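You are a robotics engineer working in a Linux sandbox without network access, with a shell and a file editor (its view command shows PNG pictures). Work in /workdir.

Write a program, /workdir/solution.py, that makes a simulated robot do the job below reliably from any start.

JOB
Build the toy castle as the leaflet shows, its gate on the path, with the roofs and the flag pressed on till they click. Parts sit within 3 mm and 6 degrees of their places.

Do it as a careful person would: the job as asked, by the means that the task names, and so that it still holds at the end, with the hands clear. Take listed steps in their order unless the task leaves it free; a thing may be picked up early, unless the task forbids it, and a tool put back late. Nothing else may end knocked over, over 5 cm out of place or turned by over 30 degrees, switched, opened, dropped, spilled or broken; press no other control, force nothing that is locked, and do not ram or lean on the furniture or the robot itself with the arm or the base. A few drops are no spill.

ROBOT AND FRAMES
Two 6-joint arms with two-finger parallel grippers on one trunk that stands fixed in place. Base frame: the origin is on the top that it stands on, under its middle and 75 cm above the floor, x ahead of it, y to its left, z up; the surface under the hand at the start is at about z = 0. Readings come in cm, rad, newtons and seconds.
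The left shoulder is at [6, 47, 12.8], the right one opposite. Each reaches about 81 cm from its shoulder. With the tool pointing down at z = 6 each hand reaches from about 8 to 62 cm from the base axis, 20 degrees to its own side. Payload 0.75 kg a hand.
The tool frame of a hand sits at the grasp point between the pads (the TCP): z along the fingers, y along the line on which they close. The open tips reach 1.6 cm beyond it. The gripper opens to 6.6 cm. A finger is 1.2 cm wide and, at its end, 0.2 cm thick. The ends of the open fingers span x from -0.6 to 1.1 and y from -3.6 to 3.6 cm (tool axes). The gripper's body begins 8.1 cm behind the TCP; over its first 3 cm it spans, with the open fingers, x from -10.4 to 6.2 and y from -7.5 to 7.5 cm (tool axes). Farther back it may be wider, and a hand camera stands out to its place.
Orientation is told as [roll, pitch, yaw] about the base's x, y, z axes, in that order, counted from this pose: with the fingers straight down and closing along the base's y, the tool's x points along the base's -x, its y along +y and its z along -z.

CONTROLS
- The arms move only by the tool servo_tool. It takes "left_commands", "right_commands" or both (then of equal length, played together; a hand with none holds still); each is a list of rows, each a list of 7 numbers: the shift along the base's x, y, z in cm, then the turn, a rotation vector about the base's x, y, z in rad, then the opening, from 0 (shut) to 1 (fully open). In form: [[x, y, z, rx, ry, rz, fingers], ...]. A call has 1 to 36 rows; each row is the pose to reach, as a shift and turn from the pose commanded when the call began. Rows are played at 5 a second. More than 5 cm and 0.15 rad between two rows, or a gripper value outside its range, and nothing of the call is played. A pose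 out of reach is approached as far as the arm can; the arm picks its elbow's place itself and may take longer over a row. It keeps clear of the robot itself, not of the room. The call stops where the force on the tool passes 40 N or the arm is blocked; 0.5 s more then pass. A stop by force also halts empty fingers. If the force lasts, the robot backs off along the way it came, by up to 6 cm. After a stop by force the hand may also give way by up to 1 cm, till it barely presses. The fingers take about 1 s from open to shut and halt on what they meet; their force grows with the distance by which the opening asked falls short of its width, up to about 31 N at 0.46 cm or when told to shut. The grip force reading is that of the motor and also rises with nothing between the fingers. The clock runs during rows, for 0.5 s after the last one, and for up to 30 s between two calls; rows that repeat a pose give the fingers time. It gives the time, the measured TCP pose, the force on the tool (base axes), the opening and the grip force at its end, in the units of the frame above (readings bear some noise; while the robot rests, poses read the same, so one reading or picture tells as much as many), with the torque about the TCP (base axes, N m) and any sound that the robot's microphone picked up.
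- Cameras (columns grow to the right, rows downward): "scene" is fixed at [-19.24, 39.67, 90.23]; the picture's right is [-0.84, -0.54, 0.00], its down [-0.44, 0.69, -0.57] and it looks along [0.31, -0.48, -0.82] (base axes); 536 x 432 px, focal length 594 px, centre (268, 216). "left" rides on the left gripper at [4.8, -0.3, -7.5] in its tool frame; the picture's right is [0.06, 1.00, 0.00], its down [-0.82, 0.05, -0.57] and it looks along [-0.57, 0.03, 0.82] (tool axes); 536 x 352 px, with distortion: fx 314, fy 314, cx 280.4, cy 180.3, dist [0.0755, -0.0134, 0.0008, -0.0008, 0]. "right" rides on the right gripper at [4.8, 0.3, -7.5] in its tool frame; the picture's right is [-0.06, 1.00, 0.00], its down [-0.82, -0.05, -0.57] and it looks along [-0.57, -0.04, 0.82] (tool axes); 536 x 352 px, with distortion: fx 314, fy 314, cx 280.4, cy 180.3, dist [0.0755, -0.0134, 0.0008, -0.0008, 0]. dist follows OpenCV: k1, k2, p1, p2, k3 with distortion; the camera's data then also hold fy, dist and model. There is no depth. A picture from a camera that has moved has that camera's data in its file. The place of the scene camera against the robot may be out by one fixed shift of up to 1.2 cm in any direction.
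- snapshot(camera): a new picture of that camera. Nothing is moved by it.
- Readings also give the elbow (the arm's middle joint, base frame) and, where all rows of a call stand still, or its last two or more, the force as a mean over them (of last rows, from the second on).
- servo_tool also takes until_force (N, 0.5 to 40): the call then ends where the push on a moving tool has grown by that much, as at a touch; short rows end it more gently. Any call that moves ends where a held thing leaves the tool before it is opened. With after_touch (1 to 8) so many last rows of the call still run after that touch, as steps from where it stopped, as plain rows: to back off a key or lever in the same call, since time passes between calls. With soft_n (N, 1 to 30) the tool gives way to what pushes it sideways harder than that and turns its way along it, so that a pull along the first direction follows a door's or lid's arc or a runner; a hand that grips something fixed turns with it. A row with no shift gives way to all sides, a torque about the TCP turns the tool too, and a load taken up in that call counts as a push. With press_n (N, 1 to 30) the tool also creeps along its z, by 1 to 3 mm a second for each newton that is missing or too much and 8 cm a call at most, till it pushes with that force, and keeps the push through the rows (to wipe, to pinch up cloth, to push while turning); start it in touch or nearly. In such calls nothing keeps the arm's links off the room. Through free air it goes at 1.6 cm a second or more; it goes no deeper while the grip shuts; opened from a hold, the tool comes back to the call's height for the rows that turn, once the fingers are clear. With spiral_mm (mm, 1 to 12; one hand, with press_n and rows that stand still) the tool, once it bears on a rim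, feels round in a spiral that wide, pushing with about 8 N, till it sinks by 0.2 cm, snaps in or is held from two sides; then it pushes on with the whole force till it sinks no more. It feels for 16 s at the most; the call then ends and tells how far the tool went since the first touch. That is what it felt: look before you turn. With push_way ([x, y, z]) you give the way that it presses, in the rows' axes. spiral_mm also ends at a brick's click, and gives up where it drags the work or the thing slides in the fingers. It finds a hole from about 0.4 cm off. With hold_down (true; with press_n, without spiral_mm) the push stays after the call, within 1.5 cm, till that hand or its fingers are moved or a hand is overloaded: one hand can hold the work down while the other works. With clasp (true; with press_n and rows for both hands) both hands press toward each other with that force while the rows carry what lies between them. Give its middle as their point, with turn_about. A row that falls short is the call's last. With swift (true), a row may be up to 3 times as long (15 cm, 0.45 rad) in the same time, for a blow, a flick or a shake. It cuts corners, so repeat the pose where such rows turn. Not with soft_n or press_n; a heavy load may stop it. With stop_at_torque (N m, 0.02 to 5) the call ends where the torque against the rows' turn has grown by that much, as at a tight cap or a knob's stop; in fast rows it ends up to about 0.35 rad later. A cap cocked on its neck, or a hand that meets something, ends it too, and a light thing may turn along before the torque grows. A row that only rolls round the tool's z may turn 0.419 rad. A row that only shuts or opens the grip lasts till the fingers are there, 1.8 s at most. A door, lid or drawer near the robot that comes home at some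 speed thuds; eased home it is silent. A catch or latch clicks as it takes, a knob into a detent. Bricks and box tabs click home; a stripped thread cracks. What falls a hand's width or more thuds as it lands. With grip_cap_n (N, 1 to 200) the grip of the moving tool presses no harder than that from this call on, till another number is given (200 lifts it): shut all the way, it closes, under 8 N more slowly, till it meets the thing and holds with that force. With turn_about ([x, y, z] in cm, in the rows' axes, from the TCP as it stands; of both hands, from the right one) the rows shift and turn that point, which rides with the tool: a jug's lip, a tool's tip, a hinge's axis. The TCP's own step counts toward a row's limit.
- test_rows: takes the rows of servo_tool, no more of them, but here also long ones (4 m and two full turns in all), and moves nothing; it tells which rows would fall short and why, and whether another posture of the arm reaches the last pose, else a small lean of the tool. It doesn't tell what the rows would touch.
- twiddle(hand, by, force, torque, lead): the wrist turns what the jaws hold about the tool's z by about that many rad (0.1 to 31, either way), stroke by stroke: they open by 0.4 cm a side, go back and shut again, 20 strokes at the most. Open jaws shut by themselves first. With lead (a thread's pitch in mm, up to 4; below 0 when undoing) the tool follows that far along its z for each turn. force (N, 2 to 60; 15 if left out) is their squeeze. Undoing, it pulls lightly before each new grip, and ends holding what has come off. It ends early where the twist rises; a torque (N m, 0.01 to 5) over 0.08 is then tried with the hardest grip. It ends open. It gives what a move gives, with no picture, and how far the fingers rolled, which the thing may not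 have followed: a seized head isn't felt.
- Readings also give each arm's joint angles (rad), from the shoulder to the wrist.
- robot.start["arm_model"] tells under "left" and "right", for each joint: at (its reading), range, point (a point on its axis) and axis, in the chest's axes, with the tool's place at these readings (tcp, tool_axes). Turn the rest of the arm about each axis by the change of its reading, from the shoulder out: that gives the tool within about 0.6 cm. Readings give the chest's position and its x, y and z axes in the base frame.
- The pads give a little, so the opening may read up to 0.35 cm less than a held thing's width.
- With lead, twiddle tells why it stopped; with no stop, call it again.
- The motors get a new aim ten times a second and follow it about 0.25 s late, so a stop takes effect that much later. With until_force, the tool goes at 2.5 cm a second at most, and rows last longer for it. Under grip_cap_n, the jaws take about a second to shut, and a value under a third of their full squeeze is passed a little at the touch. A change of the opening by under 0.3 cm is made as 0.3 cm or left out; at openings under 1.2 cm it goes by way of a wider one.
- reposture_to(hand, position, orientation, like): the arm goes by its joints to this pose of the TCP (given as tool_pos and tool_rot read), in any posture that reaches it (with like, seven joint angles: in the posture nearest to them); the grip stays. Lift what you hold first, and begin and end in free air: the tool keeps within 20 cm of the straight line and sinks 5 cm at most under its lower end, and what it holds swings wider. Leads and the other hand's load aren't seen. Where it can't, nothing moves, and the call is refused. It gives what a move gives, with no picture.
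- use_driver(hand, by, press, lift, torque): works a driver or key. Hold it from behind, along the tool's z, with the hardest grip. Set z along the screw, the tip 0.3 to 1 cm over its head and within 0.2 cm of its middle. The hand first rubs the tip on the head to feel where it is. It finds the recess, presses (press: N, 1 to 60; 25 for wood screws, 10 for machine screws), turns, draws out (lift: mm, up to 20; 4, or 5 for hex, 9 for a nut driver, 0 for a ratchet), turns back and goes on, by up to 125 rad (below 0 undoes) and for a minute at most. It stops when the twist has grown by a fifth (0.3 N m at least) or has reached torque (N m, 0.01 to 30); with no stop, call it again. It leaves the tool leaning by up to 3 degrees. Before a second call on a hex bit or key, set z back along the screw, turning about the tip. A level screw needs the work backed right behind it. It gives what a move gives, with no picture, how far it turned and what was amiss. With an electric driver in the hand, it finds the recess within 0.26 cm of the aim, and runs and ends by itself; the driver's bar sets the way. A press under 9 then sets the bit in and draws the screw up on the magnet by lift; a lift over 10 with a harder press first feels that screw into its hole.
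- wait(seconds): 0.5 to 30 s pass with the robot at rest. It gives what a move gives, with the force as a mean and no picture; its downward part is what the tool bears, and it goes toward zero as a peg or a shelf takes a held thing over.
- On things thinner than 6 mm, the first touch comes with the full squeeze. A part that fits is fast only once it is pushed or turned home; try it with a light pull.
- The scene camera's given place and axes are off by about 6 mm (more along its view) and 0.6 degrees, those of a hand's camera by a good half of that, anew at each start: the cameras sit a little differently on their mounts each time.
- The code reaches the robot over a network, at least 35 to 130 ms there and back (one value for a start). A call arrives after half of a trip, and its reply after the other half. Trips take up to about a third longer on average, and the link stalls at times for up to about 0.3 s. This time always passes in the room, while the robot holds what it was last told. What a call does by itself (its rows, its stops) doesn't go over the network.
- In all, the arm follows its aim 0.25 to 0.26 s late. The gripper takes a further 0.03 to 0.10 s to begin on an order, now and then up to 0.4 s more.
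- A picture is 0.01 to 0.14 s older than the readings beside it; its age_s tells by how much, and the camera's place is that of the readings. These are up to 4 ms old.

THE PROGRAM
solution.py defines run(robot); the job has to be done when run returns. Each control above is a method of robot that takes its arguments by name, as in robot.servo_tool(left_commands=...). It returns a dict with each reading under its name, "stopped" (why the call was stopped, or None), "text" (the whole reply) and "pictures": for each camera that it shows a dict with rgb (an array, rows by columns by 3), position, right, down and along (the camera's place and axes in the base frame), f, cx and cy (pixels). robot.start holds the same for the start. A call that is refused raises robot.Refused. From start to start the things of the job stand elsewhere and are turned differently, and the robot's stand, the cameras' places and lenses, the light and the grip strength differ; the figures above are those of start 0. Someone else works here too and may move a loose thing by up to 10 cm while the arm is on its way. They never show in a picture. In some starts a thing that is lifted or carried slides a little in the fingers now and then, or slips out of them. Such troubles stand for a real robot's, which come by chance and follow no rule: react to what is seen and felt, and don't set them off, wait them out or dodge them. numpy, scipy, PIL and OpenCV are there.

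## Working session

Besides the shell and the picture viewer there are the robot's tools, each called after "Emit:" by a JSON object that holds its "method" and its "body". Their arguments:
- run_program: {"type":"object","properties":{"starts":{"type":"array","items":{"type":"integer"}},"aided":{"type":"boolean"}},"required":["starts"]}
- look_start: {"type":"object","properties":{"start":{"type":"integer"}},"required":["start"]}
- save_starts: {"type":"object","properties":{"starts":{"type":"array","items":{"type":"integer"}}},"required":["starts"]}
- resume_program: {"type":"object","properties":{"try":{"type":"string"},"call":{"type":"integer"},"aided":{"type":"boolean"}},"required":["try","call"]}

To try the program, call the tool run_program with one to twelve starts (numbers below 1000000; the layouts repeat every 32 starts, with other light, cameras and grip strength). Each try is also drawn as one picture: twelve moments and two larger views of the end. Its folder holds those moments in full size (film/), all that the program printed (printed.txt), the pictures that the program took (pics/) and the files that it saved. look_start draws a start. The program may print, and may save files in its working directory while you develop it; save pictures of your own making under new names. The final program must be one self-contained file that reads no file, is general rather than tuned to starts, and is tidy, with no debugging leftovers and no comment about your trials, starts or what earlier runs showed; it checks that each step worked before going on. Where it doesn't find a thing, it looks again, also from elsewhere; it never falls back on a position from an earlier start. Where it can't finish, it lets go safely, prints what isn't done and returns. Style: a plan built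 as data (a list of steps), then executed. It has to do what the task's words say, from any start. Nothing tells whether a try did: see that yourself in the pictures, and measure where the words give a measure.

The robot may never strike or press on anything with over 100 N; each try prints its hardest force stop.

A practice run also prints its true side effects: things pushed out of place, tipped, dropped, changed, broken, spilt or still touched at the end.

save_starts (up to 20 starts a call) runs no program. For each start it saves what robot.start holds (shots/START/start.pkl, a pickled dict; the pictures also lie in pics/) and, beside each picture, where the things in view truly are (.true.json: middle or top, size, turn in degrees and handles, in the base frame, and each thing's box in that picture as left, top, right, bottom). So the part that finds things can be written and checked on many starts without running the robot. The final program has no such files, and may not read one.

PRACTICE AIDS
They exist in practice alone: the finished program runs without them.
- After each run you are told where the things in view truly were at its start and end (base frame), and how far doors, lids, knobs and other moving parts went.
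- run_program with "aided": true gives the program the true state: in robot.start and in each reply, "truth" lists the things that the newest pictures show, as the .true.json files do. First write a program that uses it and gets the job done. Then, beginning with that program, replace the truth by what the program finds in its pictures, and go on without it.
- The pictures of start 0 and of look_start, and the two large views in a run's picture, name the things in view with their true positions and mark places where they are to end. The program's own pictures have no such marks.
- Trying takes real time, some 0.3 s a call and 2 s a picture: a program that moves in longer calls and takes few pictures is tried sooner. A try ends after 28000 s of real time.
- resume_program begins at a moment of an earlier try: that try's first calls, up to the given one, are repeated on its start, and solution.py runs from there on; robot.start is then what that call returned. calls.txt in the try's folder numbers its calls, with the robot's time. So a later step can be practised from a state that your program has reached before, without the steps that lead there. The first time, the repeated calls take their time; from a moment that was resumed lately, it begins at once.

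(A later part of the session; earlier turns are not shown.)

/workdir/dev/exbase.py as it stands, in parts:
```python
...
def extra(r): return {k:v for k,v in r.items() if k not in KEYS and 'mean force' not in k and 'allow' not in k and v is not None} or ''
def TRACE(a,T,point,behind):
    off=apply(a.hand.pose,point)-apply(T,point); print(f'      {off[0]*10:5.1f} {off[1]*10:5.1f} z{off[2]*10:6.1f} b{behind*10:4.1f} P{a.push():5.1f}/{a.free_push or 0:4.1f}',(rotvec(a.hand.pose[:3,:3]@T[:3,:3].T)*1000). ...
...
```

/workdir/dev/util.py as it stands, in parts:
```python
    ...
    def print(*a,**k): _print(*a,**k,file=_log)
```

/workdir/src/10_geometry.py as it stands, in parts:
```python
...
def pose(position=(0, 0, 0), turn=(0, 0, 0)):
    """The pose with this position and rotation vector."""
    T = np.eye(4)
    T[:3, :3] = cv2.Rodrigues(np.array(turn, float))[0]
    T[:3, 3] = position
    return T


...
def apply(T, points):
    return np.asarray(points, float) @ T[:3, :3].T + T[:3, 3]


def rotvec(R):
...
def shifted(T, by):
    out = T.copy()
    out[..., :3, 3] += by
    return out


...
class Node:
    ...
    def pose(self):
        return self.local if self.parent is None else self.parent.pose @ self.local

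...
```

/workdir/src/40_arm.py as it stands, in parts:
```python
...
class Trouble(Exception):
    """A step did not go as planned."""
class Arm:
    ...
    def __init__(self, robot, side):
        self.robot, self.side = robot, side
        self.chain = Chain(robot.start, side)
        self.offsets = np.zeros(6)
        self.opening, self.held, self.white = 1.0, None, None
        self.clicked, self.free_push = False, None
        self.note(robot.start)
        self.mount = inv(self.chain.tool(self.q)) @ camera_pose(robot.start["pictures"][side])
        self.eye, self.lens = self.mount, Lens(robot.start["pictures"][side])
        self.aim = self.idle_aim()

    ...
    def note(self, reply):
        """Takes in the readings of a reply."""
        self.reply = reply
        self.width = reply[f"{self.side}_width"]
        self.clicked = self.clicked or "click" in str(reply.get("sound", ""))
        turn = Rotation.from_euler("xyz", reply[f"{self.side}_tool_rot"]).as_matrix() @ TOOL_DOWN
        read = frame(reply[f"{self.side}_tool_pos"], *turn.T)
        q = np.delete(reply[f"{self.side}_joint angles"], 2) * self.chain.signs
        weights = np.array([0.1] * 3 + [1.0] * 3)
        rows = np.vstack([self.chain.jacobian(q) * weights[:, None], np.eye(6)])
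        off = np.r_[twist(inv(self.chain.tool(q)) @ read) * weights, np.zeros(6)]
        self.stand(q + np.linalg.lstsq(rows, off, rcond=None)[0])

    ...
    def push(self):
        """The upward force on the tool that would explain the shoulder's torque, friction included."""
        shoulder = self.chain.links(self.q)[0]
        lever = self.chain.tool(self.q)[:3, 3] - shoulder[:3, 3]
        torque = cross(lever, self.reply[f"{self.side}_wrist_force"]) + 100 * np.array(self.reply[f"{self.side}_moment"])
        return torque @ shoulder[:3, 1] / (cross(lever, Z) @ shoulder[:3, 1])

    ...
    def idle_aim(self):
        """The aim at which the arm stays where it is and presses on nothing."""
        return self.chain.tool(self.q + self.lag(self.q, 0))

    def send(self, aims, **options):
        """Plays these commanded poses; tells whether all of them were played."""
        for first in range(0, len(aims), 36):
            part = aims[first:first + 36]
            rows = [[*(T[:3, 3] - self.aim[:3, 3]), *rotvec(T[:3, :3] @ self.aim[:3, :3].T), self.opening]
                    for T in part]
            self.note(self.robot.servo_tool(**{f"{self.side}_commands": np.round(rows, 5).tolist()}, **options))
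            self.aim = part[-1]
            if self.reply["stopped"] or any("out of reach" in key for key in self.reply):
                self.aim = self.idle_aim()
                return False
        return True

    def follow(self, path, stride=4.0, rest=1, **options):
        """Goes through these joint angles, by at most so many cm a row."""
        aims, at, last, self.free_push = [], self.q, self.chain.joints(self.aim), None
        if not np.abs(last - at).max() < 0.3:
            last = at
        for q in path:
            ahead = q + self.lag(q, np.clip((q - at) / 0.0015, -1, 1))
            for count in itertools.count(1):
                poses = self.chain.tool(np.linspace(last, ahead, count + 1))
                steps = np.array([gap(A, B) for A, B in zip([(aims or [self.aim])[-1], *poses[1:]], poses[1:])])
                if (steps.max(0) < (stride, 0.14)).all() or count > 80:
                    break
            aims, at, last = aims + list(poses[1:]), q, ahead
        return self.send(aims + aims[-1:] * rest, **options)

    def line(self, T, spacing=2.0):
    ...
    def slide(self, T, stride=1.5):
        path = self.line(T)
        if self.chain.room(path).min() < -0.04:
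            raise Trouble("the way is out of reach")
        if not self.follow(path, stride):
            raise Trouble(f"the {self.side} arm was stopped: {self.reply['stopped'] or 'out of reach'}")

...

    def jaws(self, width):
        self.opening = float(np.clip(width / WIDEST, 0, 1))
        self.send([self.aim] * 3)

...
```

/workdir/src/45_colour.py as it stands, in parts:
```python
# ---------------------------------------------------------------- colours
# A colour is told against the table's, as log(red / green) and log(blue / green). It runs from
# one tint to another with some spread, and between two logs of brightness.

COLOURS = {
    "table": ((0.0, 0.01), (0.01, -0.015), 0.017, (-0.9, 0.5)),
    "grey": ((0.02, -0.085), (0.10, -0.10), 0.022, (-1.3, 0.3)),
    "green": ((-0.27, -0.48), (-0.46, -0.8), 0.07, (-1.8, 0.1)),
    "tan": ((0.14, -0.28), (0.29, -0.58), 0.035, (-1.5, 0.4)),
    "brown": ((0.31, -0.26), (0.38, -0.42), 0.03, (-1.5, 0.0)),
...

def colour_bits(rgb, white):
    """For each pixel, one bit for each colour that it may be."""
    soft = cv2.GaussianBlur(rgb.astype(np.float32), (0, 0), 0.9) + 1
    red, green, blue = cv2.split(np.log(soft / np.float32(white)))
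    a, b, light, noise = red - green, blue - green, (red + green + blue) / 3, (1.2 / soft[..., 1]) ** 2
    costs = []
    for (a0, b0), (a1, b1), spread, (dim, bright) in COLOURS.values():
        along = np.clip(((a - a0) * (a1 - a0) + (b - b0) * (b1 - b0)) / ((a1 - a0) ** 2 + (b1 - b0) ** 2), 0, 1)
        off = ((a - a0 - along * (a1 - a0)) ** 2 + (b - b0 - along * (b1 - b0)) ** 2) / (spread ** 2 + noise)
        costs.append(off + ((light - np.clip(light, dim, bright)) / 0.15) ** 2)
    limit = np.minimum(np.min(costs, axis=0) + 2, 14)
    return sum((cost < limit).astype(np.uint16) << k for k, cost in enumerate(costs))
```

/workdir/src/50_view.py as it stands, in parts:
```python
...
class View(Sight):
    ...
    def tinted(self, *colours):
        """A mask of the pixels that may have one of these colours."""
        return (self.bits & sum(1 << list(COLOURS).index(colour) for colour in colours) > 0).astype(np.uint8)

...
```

```bash
cd /workdir && awk '/===== left tower/,/SAVED 2/' runs/020_start0/log.txt | cut -c1-120; awk '/===== tall tower/,/SAVED 1/' runs/020_start0/log.txt | cut -c1-120 | tail -45
```

```text
===== left tower pick left 0.8 [  -0.22   -0.39    6.91 -148.44  -85.7   -19.54]
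   [8] t248 spot 0.84 [ 0.1   0.02  0.01  0.01 -0.09 -0.13]
   [9] t251 spot 0.86 [-0.08  0.02  0.03  0.2   0.29 -0.35]
       -1.0  -0.3 z  -0.2 b 0.0 P  3.9/ 3.9 [-1.  4.  3.] 
   gripped 4.32 4.4 [ 0.03  0.09  0.02 -0.2   0.09 -0.21] 
  put 0.1 0.0
   [10] t269 watch [0.85 0.82] [ 0.16  0.23  0.05 -0.34  0.08 -0.66]
        0.5   2.2 z   1.6 b 0.9 P -1.2/ 0.0 [4. 8. 1.] 
       -0.6   1.0 z   1.8 b 2.5 P -4.7/ 0.0 [3. 8. 2.] 
        0.4  -1.5 z   3.5 b 6.7 P -4.1/ 0.0 [-5.  3.  1.] 
        2.1  -3.2 z   2.2 b 9.6 P  2.2/ 2.2 [-12.  -4.   5.] 
        0.3  -0.1 z  -4.0 b 8.6 P  1.6/ 2.2 [-5. -1. -2.] 
       -0.5   0.5 z   3.8 b 0.0 P  2.2/ 2.2 [-3. -0. -1.] 
       -0.7   0.6 z   3.6 b 0.0 P -0.1/ 2.2 [-3. -0. -2.] 
       -0.7   0.7 z   3.6 b 0.2 P  0.5/ 2.2 [-3. -1. -2.] 
       -0.6   0.4 z   3.9 b 0.8 P -3.3/ 2.2 [-4. -1. -2.] 
       -0.5   0.2 z   4.2 b 1.4 P -4.0/ 2.2 [-5. -1. -2.] 
       -0.1  -0.1 z   4.7 b 3.5 P -3.6/ 2.2 [-5. -2. -1.] 
        0.7  -1.4 z   5.1 b 6.1 P  1.2/ 2.2 [-10.  -5.  -1.] 
        0.9  -1.4 z   3.6 b 6.8 P  1.9/ 2.2 [-12.  -6.  -1.] 
        0.8  -1.9 z   3.4 b 8.8 P  9.0/ 2.2 [-16.  -7.  -0.] 
        0.8  -1.8 z   3.3 b10.8 P  9.5/ 2.2 [-23. -10.   1.] 
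   blocked at (np.float64(0.7760551819955204), np.float64(0.1989525785260881))
   [12] t269 watch [0.86 0.81] [-0.01 -0.05 -0.03  0.02  0.06 -0.02]
       -0.1  -1.7 z   1.8 b 0.1 P  4.1/ 4.1 [-3.  2.  1.] 
       -1.2  -0.0 z  -2.4 b 0.0 P  3.1/ 4.1 [1. 4. 1.] 
       -0.3   0.7 z   7.1 b 0.0 P  2.1/ 4.1 [1. 4. 1.] 
        0.5   1.4 z   7.0 b 0.1 P -0.1/ 4.1 [2. 4. 1.] 
        0.6   1.3 z   7.1 b 0.4 P -3.5/ 4.1 [2. 4. 1.] 
        1.2  -0.4 z   9.0 b 2.7 P -3.6/ 4.1 [-3.  1.  1.] 
        0.9  -0.7 z   9.0 b 4.5 P -0.8/ 4.1 [-3.  2.  0.] 
        0.7  -0.3 z   5.7 b 3.5 P  3.0/ 4.1 [-3.  0.  2.] 
        0.4   0.3 z   3.5 b 3.4 P  3.0/ 4.1 [-2.  1.  3.] 
       -0.5  -0.4 z   3.1 b 5.0 P  4.3/ 4.1 [-2.  0.  2.] 
       -0.4  -0.4 z   2.7 b 6.8 P 10.9/ 4.1 [-3.  0.  3.] 
       -0.1  -0.1 z   2.0 b 8.3 P 12.6/ 4.1 [-3. -0.  4.] 
   blocked at (np.float64(0.6537600467690581), np.float64(0.010274329684068955))
   [14] t306 watch [0.85 0.77] [ 0.01  0.05  0.01  0.12  0.22 -0.03]
       -2.2   1.8 z  -2.0 b 0.0 P  0.6/ 0.6 [ 1.  5. -3.] 
       -1.8   1.8 z   6.7 b 0.0 P -4.1/ 0.6 [-0.  4. -3.] 
        0.6  -0.7 z  11.8 b 5.3 P -5.7/ 0.6 [-8. -2. -3.] 
        2.2  -1.2 z  12.3 b 8.0 P  1.3/ 0.6 [-12.  -4.  -4.] 
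        0.8   1.3 z   5.9 b 3.8 P  1.3/ 1.3 [-6. -2. -1.] 
        0.5   1.1 z   5.9 b 5.9 P -1.6/ 1.3 [-7. -2. -1.] 
        0.5   0.4 z   6.2 b 8.5 P -1.3/ 1.3 [-9. -4. -2.] 
        1.7  -1.8 z   6.8 b11.2 P  2.3/ 1.3 [-16.  -9.  -1.] 
       -0.4   0.1 z   1.0 b 7.6 P  1.5/ 1.5 [-11.  -7.  -0.] 
       -0.5   0.3 z  -0.2 b 8.6 P  2.3/ 2.3 [-11.  -7.   1.] 
       -0.8   0.9 z   1.1 b 0.9 P -3.7/ 2.3 [-9. -6.  3.] 
       -0.8   0.6 z   2.0 b 3.3 P -3.3/ 2.3 [-8. -7.  1.] 
       -0.7   0.5 z   2.1 b 6.3 P -2.1/ 2.3 [-9. -7.  1.] 
       -0.1  -0.1 z   1.6 b 9.8 P -2.7/ 2.3 [-6. -4.  3.] 
        0.9  -1.4 z  -1.2 b12.3 P  1.7/ 2.3 [-7. -6.  4.] 
        1.4  -2.8 z  15.2 b 0.4 P 10.6/ 2.3 [-13.  -8.   5.] 
        1.4  -3.0 z  15.3 b 2.6 P  8.5/ 2.3 [-17.  -9.   3.] 
        1.1  -3.0 z  15.3 b 5.2 P  8.8/ 2.3 [-17.  -8.  -0.] 
   sunk (np.float64(0.029559825901025683), np.float64(0.32163848339556456)) False
   [16] t306 seated 0.75 [-0.    0.02 -0.02  0.16 -0.3   0.6 ] [-6.51 -3.74  0.48  0.23 -0.25 30.6 ]
SAVED 2 t 326.8 cpu 30
       -0.9  -0.5 z  -1.2 b 0.0 P  3.9/ 3.9 [-10.   5.   6.] 
   gripped 4.48 4.4 [ 0.02 -0.05  0.14  0.61  0.39  0.05] 
  put 0.5 0.0
   [2] t201 watch [0.76 0.84] [ 0.1   1.48  0.75  7.32 -1.1   3.77]
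       -1.0   0.3 z   1.1 b 0.0 P  3.6/ 3.6 [2. 5. 4.] 
       -1.0   0.5 z  -0.9 b 0.0 P  4.0/ 4.0 [1. 6. 6.] 
       -0.3   0.2 z   8.9 b 0.2 P  3.7/ 4.0 [2. 6. 6.] 
        0.0   0.1 z   8.3 b 0.8 P  3.5/ 4.0 [3. 7. 6.] 
       -0.1   0.0 z   7.3 b 1.2 P  4.9/ 4.9 [4. 8. 5.] 
       -0.6   0.5 z   6.7 b 2.1 P  6.9/ 4.9 [ 9. 10.  2.] 
       -0.7   0.7 z   6.2 b 2.4 P  5.8/ 4.9 [11.  8.  5.] 
       -1.0   0.8 z   5.3 b 2.3 P  3.7/ 4.9 [11. 10.  6.] 
       -0.4  -0.4 z   3.9 b 1.6 P  4.6/ 4.9 [10. 10.  8.] 
       -0.6  -0.5 z   3.2 b 1.5 P  4.1/ 4.9 [10. 11.  8.] 
       -0.7  -0.6 z   1.1 b 1.0 P  3.7/ 4.9 [ 8. 14.  8.] 
       -0.5  -0.7 z   0.3 b 0.6 P  4.7/ 4.9 [ 7. 14.  8.] 
        0.3  -0.2 z   1.8 b 1.0 P  5.6/ 4.9 [ 6.  7. -3.] 
        1.4   1.5 z   1.8 b 2.7 P  7.6/ 4.9 [11. -0.  0.] 
        1.6   1.6 z   1.8 b 5.2 P 13.3/ 4.9 [12. -1. -1.] 
        1.5   2.7 z  19.8 b 2.0 P 12.6/ 4.9 [15. -6. -3.] 
        1.4   2.7 z  19.8 b 4.6 P 13.4/ 4.9 [14. -7.  1.] 
   sunk (np.float64(0.48302788159196197), np.float64(0.3087157597527376)) False
   blocked at (np.float64(0.48302788159196197), np.float64(0.3087157597527376))
   [4] t201 watch [0.8  0.83] [-0.29  0.19 -0.48 -0.5   2.02 -1.79]
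       -0.8  -1.0 z   1.5 b 0.3 P -1.5/-1.5 [ 4.  3. -1.] 
       -0.4  -1.1 z   1.5 b 1.4 P -2.1/-1.5 [6. 3. 0.] 
        0.7   1.1 z   2.4 b 4.1 P -0.9/-1.5 [14. -1. -0.] 
        1.2   1.6 z   2.6 b 7.6 P  0.6/-1.5 [16. -4.  5.] 
        2.2   0.2 z   1.3 b11.0 P  3.7/-1.5 [ 6. -9. -6.] 
       -1.2   0.4 z  -3.8 b11.5 P  2.5/-1.5 [4. 0. 3.] 
       -0.8  -0.5 z   4.2 b 0.0 P  2.4/-1.5 [-1. -0.  4.] 
       -0.8  -0.5 z   3.6 b 0.0 P  2.0/-1.5 [-1.  2.  5.] 
       -1.0  -0.7 z   2.9 b 0.0 P -0.9/-0.9 [-2.  3.  6.] 
       -1.2  -0.9 z   1.4 b 0.0 P -0.8/-0.8 [-5.  6.  6.] 
       -1.7  -0.7 z  -0.5 b 0.0 P -0.4/-0.4 [-6. 11.  6.] 
        0.9   1.5 z   1.4 b 1.4 P  0.8/-0.4 [2. 5. 3.] 
        2.3   2.3 z   1.5 b 3.3 P  4.6/-0.4 [ 5.  1. -3.] 
        1.3   0.5 z  -2.4 b 2.3 P  2.2/ 2.2 [ 5. -4. -3.] 
        1.2   0.8 z  14.8 b 1.3 P  7.0/ 2.2 [ 8. -6. -3.] 
        1.3   1.8 z  14.7 b 3.5 P  8.5/ 2.2 [12. -9. -3.] 
        1.0   2.6 z  14.8 b 6.5 P  5.6/ 2.2 [19. -8.  4.] 
        0.6   2.0 z  14.5 b 9.2 P  9.6/ 2.2 [15. -8. -3.] 
   sunk (np.float64(-0.0476641286728583), np.float64(0.20604687199808203)) False
   [6] t201 seated 0.81 [ 0.06 -0.05  0.04  0.19 -0.18 -1.5 ] [ -0.05   7.45   0.54   0.01  -0.29 -91.5 ]
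SAVED 1 t 240.3 cpu 28
```

```bash
cd /workdir && python3 - <<'E'
import re
p='src/40_arm.py'; s=open(p).read()
s=s.replace('''        self.clicked, self.free_push = False, None
''','''        self.clicked, self.free_push, self.halt, self.held_width = False, None, None, 0.0
        self.lags = []  #DEV
''')
s=s.replace('''        self.clicked = self.clicked or "click" in str(reply.get("sound", ""))
''','''        self.clicked = self.clicked or any(sound in str(reply.get("heard")) for sound in ("snap", "click"))
        if extra(reply): print("   reply", self.side, reply["time"], extra(reply))  #DEV
''')
s=s.replace('''            if self.reply["stopped"] or any("out of reach" in key for key in self.reply):
                self.aim = self.idle_aim()
                return False
        return True
''','''            self.halt = self.reply["stopped"] or next((key for key in self.reply if "out of reach" in key), None)
            if self.halt:
                self.aim = self.idle_aim()
                return False
        return True

    def expect(self, done):
        if not done:
            raise Trouble(f"the {self.side} arm was stopped: {self.halt}")
''')
s=s.replace('''        return self.send(aims + aims[-1:] * rest, **options)
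''','''        was = self.q  #DEV
        done = self.send(aims + aims[-1:] * rest, **options)
        self.lags.append((was, np.array(path), ahead, self.q, done, self.reply["time"], bool(self.held)))  #DEV
        return done
''')
a=s.index('        if not self.follow(path, stride):'); b=s.index('    def jaws(')
s=s[:a]+'''        self.expect(self.follow(path, stride))

    def steer(self, T, point, step, way=-Z, askew=0.011):
        """Moves the aim a step that way, and sideways by as much as this point of the tool is beside its path.

        The path leads to its place at the pose T. The tool is turned only if it stands more askew than told.
        """
        here = self.hand.pose
        turn = rotvec(T[:3, :3] @ here[:3, :3].T)
        aim = pose(turn=0.7 * np.clip(turn, -0.05, 0.05) * (np.linalg.norm(turn) > askew)) @ self.aim
        off = apply(T, point) - apply(here, point)
        off = np.clip(off - (off @ way) * way, -0.5, 0.5) + step * way
        self.expect(self.send([shifted(aim, apply(self.aim, point) + off - apply(aim, point))]))

    def short_of(self, T, point, way=-Z):
        """How far this point of the tool still has to go that way to its place at the pose, and how far aside it is."""
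        off = apply(T, point) - apply(self.hand.pose, point)
        return off @ way, np.linalg.norm(off - (off @ way) * way)

    def advance(self, T, point, stride, way=-Z, within=np.inf, firm=8.0):
        """Goes step by step that way to a pose while this point of the tool is kept on its path.

        It lingers while the point is farther aside than within. It tells whether it got there;
        it ends early where the hand has stopped and pushes so firmly.
        """
        behind, lingered = 0.0, 0
        for _ in range(150):
            left, aside = self.short_of(T, point, way)
            pressing = behind > 1.3 + firm / 15 or (behind > 0.35 and self.push() > max(self.free_push or 0, 3) + firm)
            lingered = lingered + 1 if aside > within and lingered < 3 and (behind < 0.3 or pressing or left < 0.06) else 0
            if (left < 0.06 or pressing) and not lingered:
                break
            step = 0.02 if lingered else min(stride, max(0.6 * left, 0.1 + behind / 3)) + min(behind / 4, 0.1)
            self.steer(T, point, step, way, 0.025 if within < 0.15 else 0.011)
            gone = left - self.short_of(T, point, way)[0]
            behind = max(0.0, behind + step - gone)
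            if gone > 0.06 and self.push() < (np.inf if self.free_push is None else self.free_push + 3):
                self.free_push = max(self.push(), self.free_push or 0)
            TRACE(self, T, point, behind)  #DEV
        return left < 0.06

    def press(self, forces):
        """Presses straight down with one force after the other, until there is a click or the hand sinks."""
        top = self.hand.pose[2, 3]
        for force in forces:
            if not self.clicked and self.hand.pose[2, 3] > top - 0.7:
                self.send([self.aim] * 8, press_n=force, push_way=[0, 0, -1])
                print("   pressed", force, self.hand.pose[:3, 3], round(self.push(), 1), self.width, self.clicked)  #DEV
                self.aim = self.idle_aim()
        return self.clicked

    def lost_hold(self):
        return self.held is not None and self.width < max(0.5 * self.held_width, self.held_width - 1.0)

'''+s[b:]
open(p,'w').write(s)

p='src/45_colour.py'; s=open(p).read()
a=s.index('COLOURS = {'); b=s.index('def colour_bits')
s=s[:a]+'''TINTS = [
    ("table", (0.0, 0.01), (0.01, -0.015), 0.017, (-0.9, 0.5)),
    ("grey", (0.02, -0.085), (0.10, -0.10), 0.022, (-1.3, 0.3)),
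    ("grey", (0.08, -0.16), (0.03, -0.28), 0.03, (-2.1, -0.8)),
    ("green", (-0.27, -0.48), (-0.46, -0.8), 0.07, (-1.8, 0.1)),
    ("tan", (0.14, -0.28), (0.29, -0.58), 0.035, (-1.5, 0.4)),
    ("tan", (0.16, -0.55), (0.24, -0.78), 0.04, (-2.0, -0.9)),
    ("brown", (0.31, -0.26), (0.38, -0.42), 0.03, (-1.5, 0.0)),
    ("dark", (0.44, -0.11), (0.57, -0.15), 0.05, (-2.0, -0.7)),
    ("red", (0.75, -0.09), (1.35, -0.22), 0.09, (-1.7, 0.1)),
    ("yellow", (0.27, -0.8), (0.45, -1.7), 0.09, (-1.2, 0.3)),
    ("black", (0.02, -0.02), (0.14, -0.1), 0.05, (-5.0, -1.5)),
]


'''+s[b:]
s=s.replace("for (a0, b0), (a1, b1), spread, (dim, bright) in COLOURS.values():","for _, (a0, b0), (a1, b1), spread, (dim, bright) in TINTS:")
s=s.replace("one bit for each colour that it may be","one bit for each of the tints that it may be")
s=s.replace("# A colour is told against the table's, as log(red / green) and log(blue / green). It runs from\n# one tint to another with some spread, and between two logs of brightness.","# A tint is told against the table's, as log(red / green) and log(blue / green). It runs from one\n# such pair to another with some spread, and between two logs of brightness. Shade deepens a tint.")
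open(p,'w').write(s)
p='src/50_view.py'; s=open(p).read()
s=s.replace("sum(1 << list(COLOURS).index(colour) for colour in colours)","sum(1 << k for k, tint in enumerate(TINTS) if tint[0] in colours)")
open(p,'w').write(s)
E
grep -n "COLOURS" -r src dev | grep -v "^dev/t[12]"; cat dev/t32.py dev/t28.py; cat dev/t17.py; cat dev/lay.py
```

```text
exec(open('/workdir/dev/t28.py').read().split("if __name__")[0])
for n in map(int,sys.argv[1:]):
    room,V,S,TR=sv(n); tablecol(room,V); room.bound(59,-57,54); F=Finder(room); F.views=[v for v in V if v.tag=='cal40']; room.things=[room.base]; print('==',n)
    F.look_closer=lambda p:print('    closer',p); F.sweep=lambda *a:print('   sweep')
    t0=time.time(); F.find_leaflet(); print(terr(room.things[-1],TR),time.time()-t0)
    F.views=[v for v in V if v.tag in('cal40','cal24','sweep')]; F.find_edges(); print(room.edges,EDG[n]); 
    if n==33: F.find_missing(); print(len(room.things),time.time()-t0)
exec(open('/workdir/dev/sv.py').read())
EDG={0:(74.5,-74,54),32:(75,-74,54),33:(74.5,-73,55),35:(75,-73.5,55),41:(75,-73.5,54.5),46:(74.5,-69,59.5),47:(76,-63.5,65),51:(73.5,-73.5,55),56:(70.5,-69,59.5),60:(65,-63.5,65.5)}
def terr(t,TR):
    c=apply(t.pose,t.shape.solid.middle); u=min([u for u in TR if NM.get(u['name']) is (DARK_ROOF if t.kind is RED_ROOF else t.kind)] or [dict(centre=[0,0,0],yaw=0,tilt=-1)],key=lambda u:np.linalg.norm(c-u['centre']))
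    return f"{(c-u['centre']).round(1)} yaw {wrap(yaw_of(t.pose)/DEG-u['yaw'],360/len(t.kind.twins)):.0f} tilt {np.arccos(t.pose[2,2])/DEG:.0f}/{u['tilt']}"
if __name__=='__main__':
  for n in map(int,sys.argv[1:]):
    room,V,S,TR=sv(n); tablecol(room,V); room.bound(*EDG[n]); F=Finder(room); F.views=V; room.things=[]; print('==',n)
    def rep(m,t,t0): print(f'  {m:.2f}',t and t.kind.name,t and terr(t,TR),f'{time.time()-t0:.1f}s',f'lead {t.lead:.0f}' if hasattr(t,'lead') else '')
    t0=time.time(); vs=[v for v in V if v.tag in('first','cal40')]
    r=[recognise(vs,LEAFLET,[placed(55,y,0,-PI/2+a) for a in np.arange(-4,5)*.08],lattice(14,1.2),[],.7) for y in (-12,8)]
    m,t=max(r,key=lambda e:e[0]); rep(m,t,t0); room.things.append(t)
    for kinds in ([BASE],[BOARD],[TALL_TOWER,SHORT_TOWER,SHORT_TOWER],[RED_ROOF],[DARK_ROOF]*2,[WALL,WALL],[PORTCULLIS],[GATE],[FLAG]):
        duds=[]
        if kinds[0] in SLOTS:
            B=[t for t in room.things if t.kind is BOARD][0]
            for T in SLOTS[kinds[0]]:
                t0=time.time(); T=B.pose@T; vs=[v for _,v in F.best_views(T[:3,3])]; m,t=recognise(vs,kinds[0],[T],lattice(1,.2),room.things,.15); rep(m,t,t0)
                if m>FAIR: room.things.append(t); print('      on board',six(inv(B.pose)@t.pose))
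            continue
        while kinds and len(duds)<3:
            t0=time.time(); p=F.lead(kinds[0].shape,duds)
            if p is None: print('  no lead',kinds[0].name); break
            m,t=F.identify(list(dict.fromkeys(kinds)),p); rep(m,t,t0)
            if m>FAIR: room.things.append(t); kinds.remove(t.kind)
            else: duds.append(p); print('     dud',p)
    save((room,V,S,TR),f'dev/found{n}.pkl',object())
exec(open('/workdir/dev/lib.py').read()); exec(open('/workdir/dev/exbase.py').read())
class R: pass
for st in map(int,sys.argv[1:]):
    r=R(); r.start=pickle.load(open(f'shots/{st}/start.pkl','rb')); room=Room(r)
    try: from_truth(room,truth_of(st))
    except IndexError: print(st,'no base'); continue
    line=f'{st:2d} {room.base.pose[:2,3].round(0)} '; src=list(room.things); t0=time.time()
    for step in PLAN:
        G=room.base.pose@step.place; c=[t for t in src if t.kind is (DARK_ROOF if step.kind is RED_ROOF else step.kind)]
        if c:
            th=c[0]; src.remove(th); ch=Choice(room,th,step,G); cost,a,k,tool=ch.pick()
            s='----' if a is None else a.side[0].upper()+('' if cost>=ch.direct[a][k] else '>')+('~' if gap(tool,ch.grips.tools[k])[1]>.01 else '')+f'{cost:.1f}'
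            room.things.remove(th)
        else: s='?'
        line+=f'{s:8s}'; room.things.append(Thing(step.kind,G))
    print(line,round(time.time()-t0),flush=True)
import json,glob,numpy as np
import collections
R=collections.defaultdict(list)
for s in range(40):
    T=json.load(open(f'shots/{s}/pics/000_scene.true.json'))['things']
    if s<34:
        print(s,' | '.join(f"{t['name'].replace('castle ','').replace('tower ','').replace(' tower','').replace('slotted ','')[:5]} {t['centre'][0]:.0f},{t['centre'][1]:.0f},{t['yaw']:.0f}" for t in T))
    for t in T: R[t['name']].append(t['centre']+t['size']+[t['tilt']])
for k,v in R.items():
    v=np.array(v); print(k,len(v),v.min(0),v.max(0))
```

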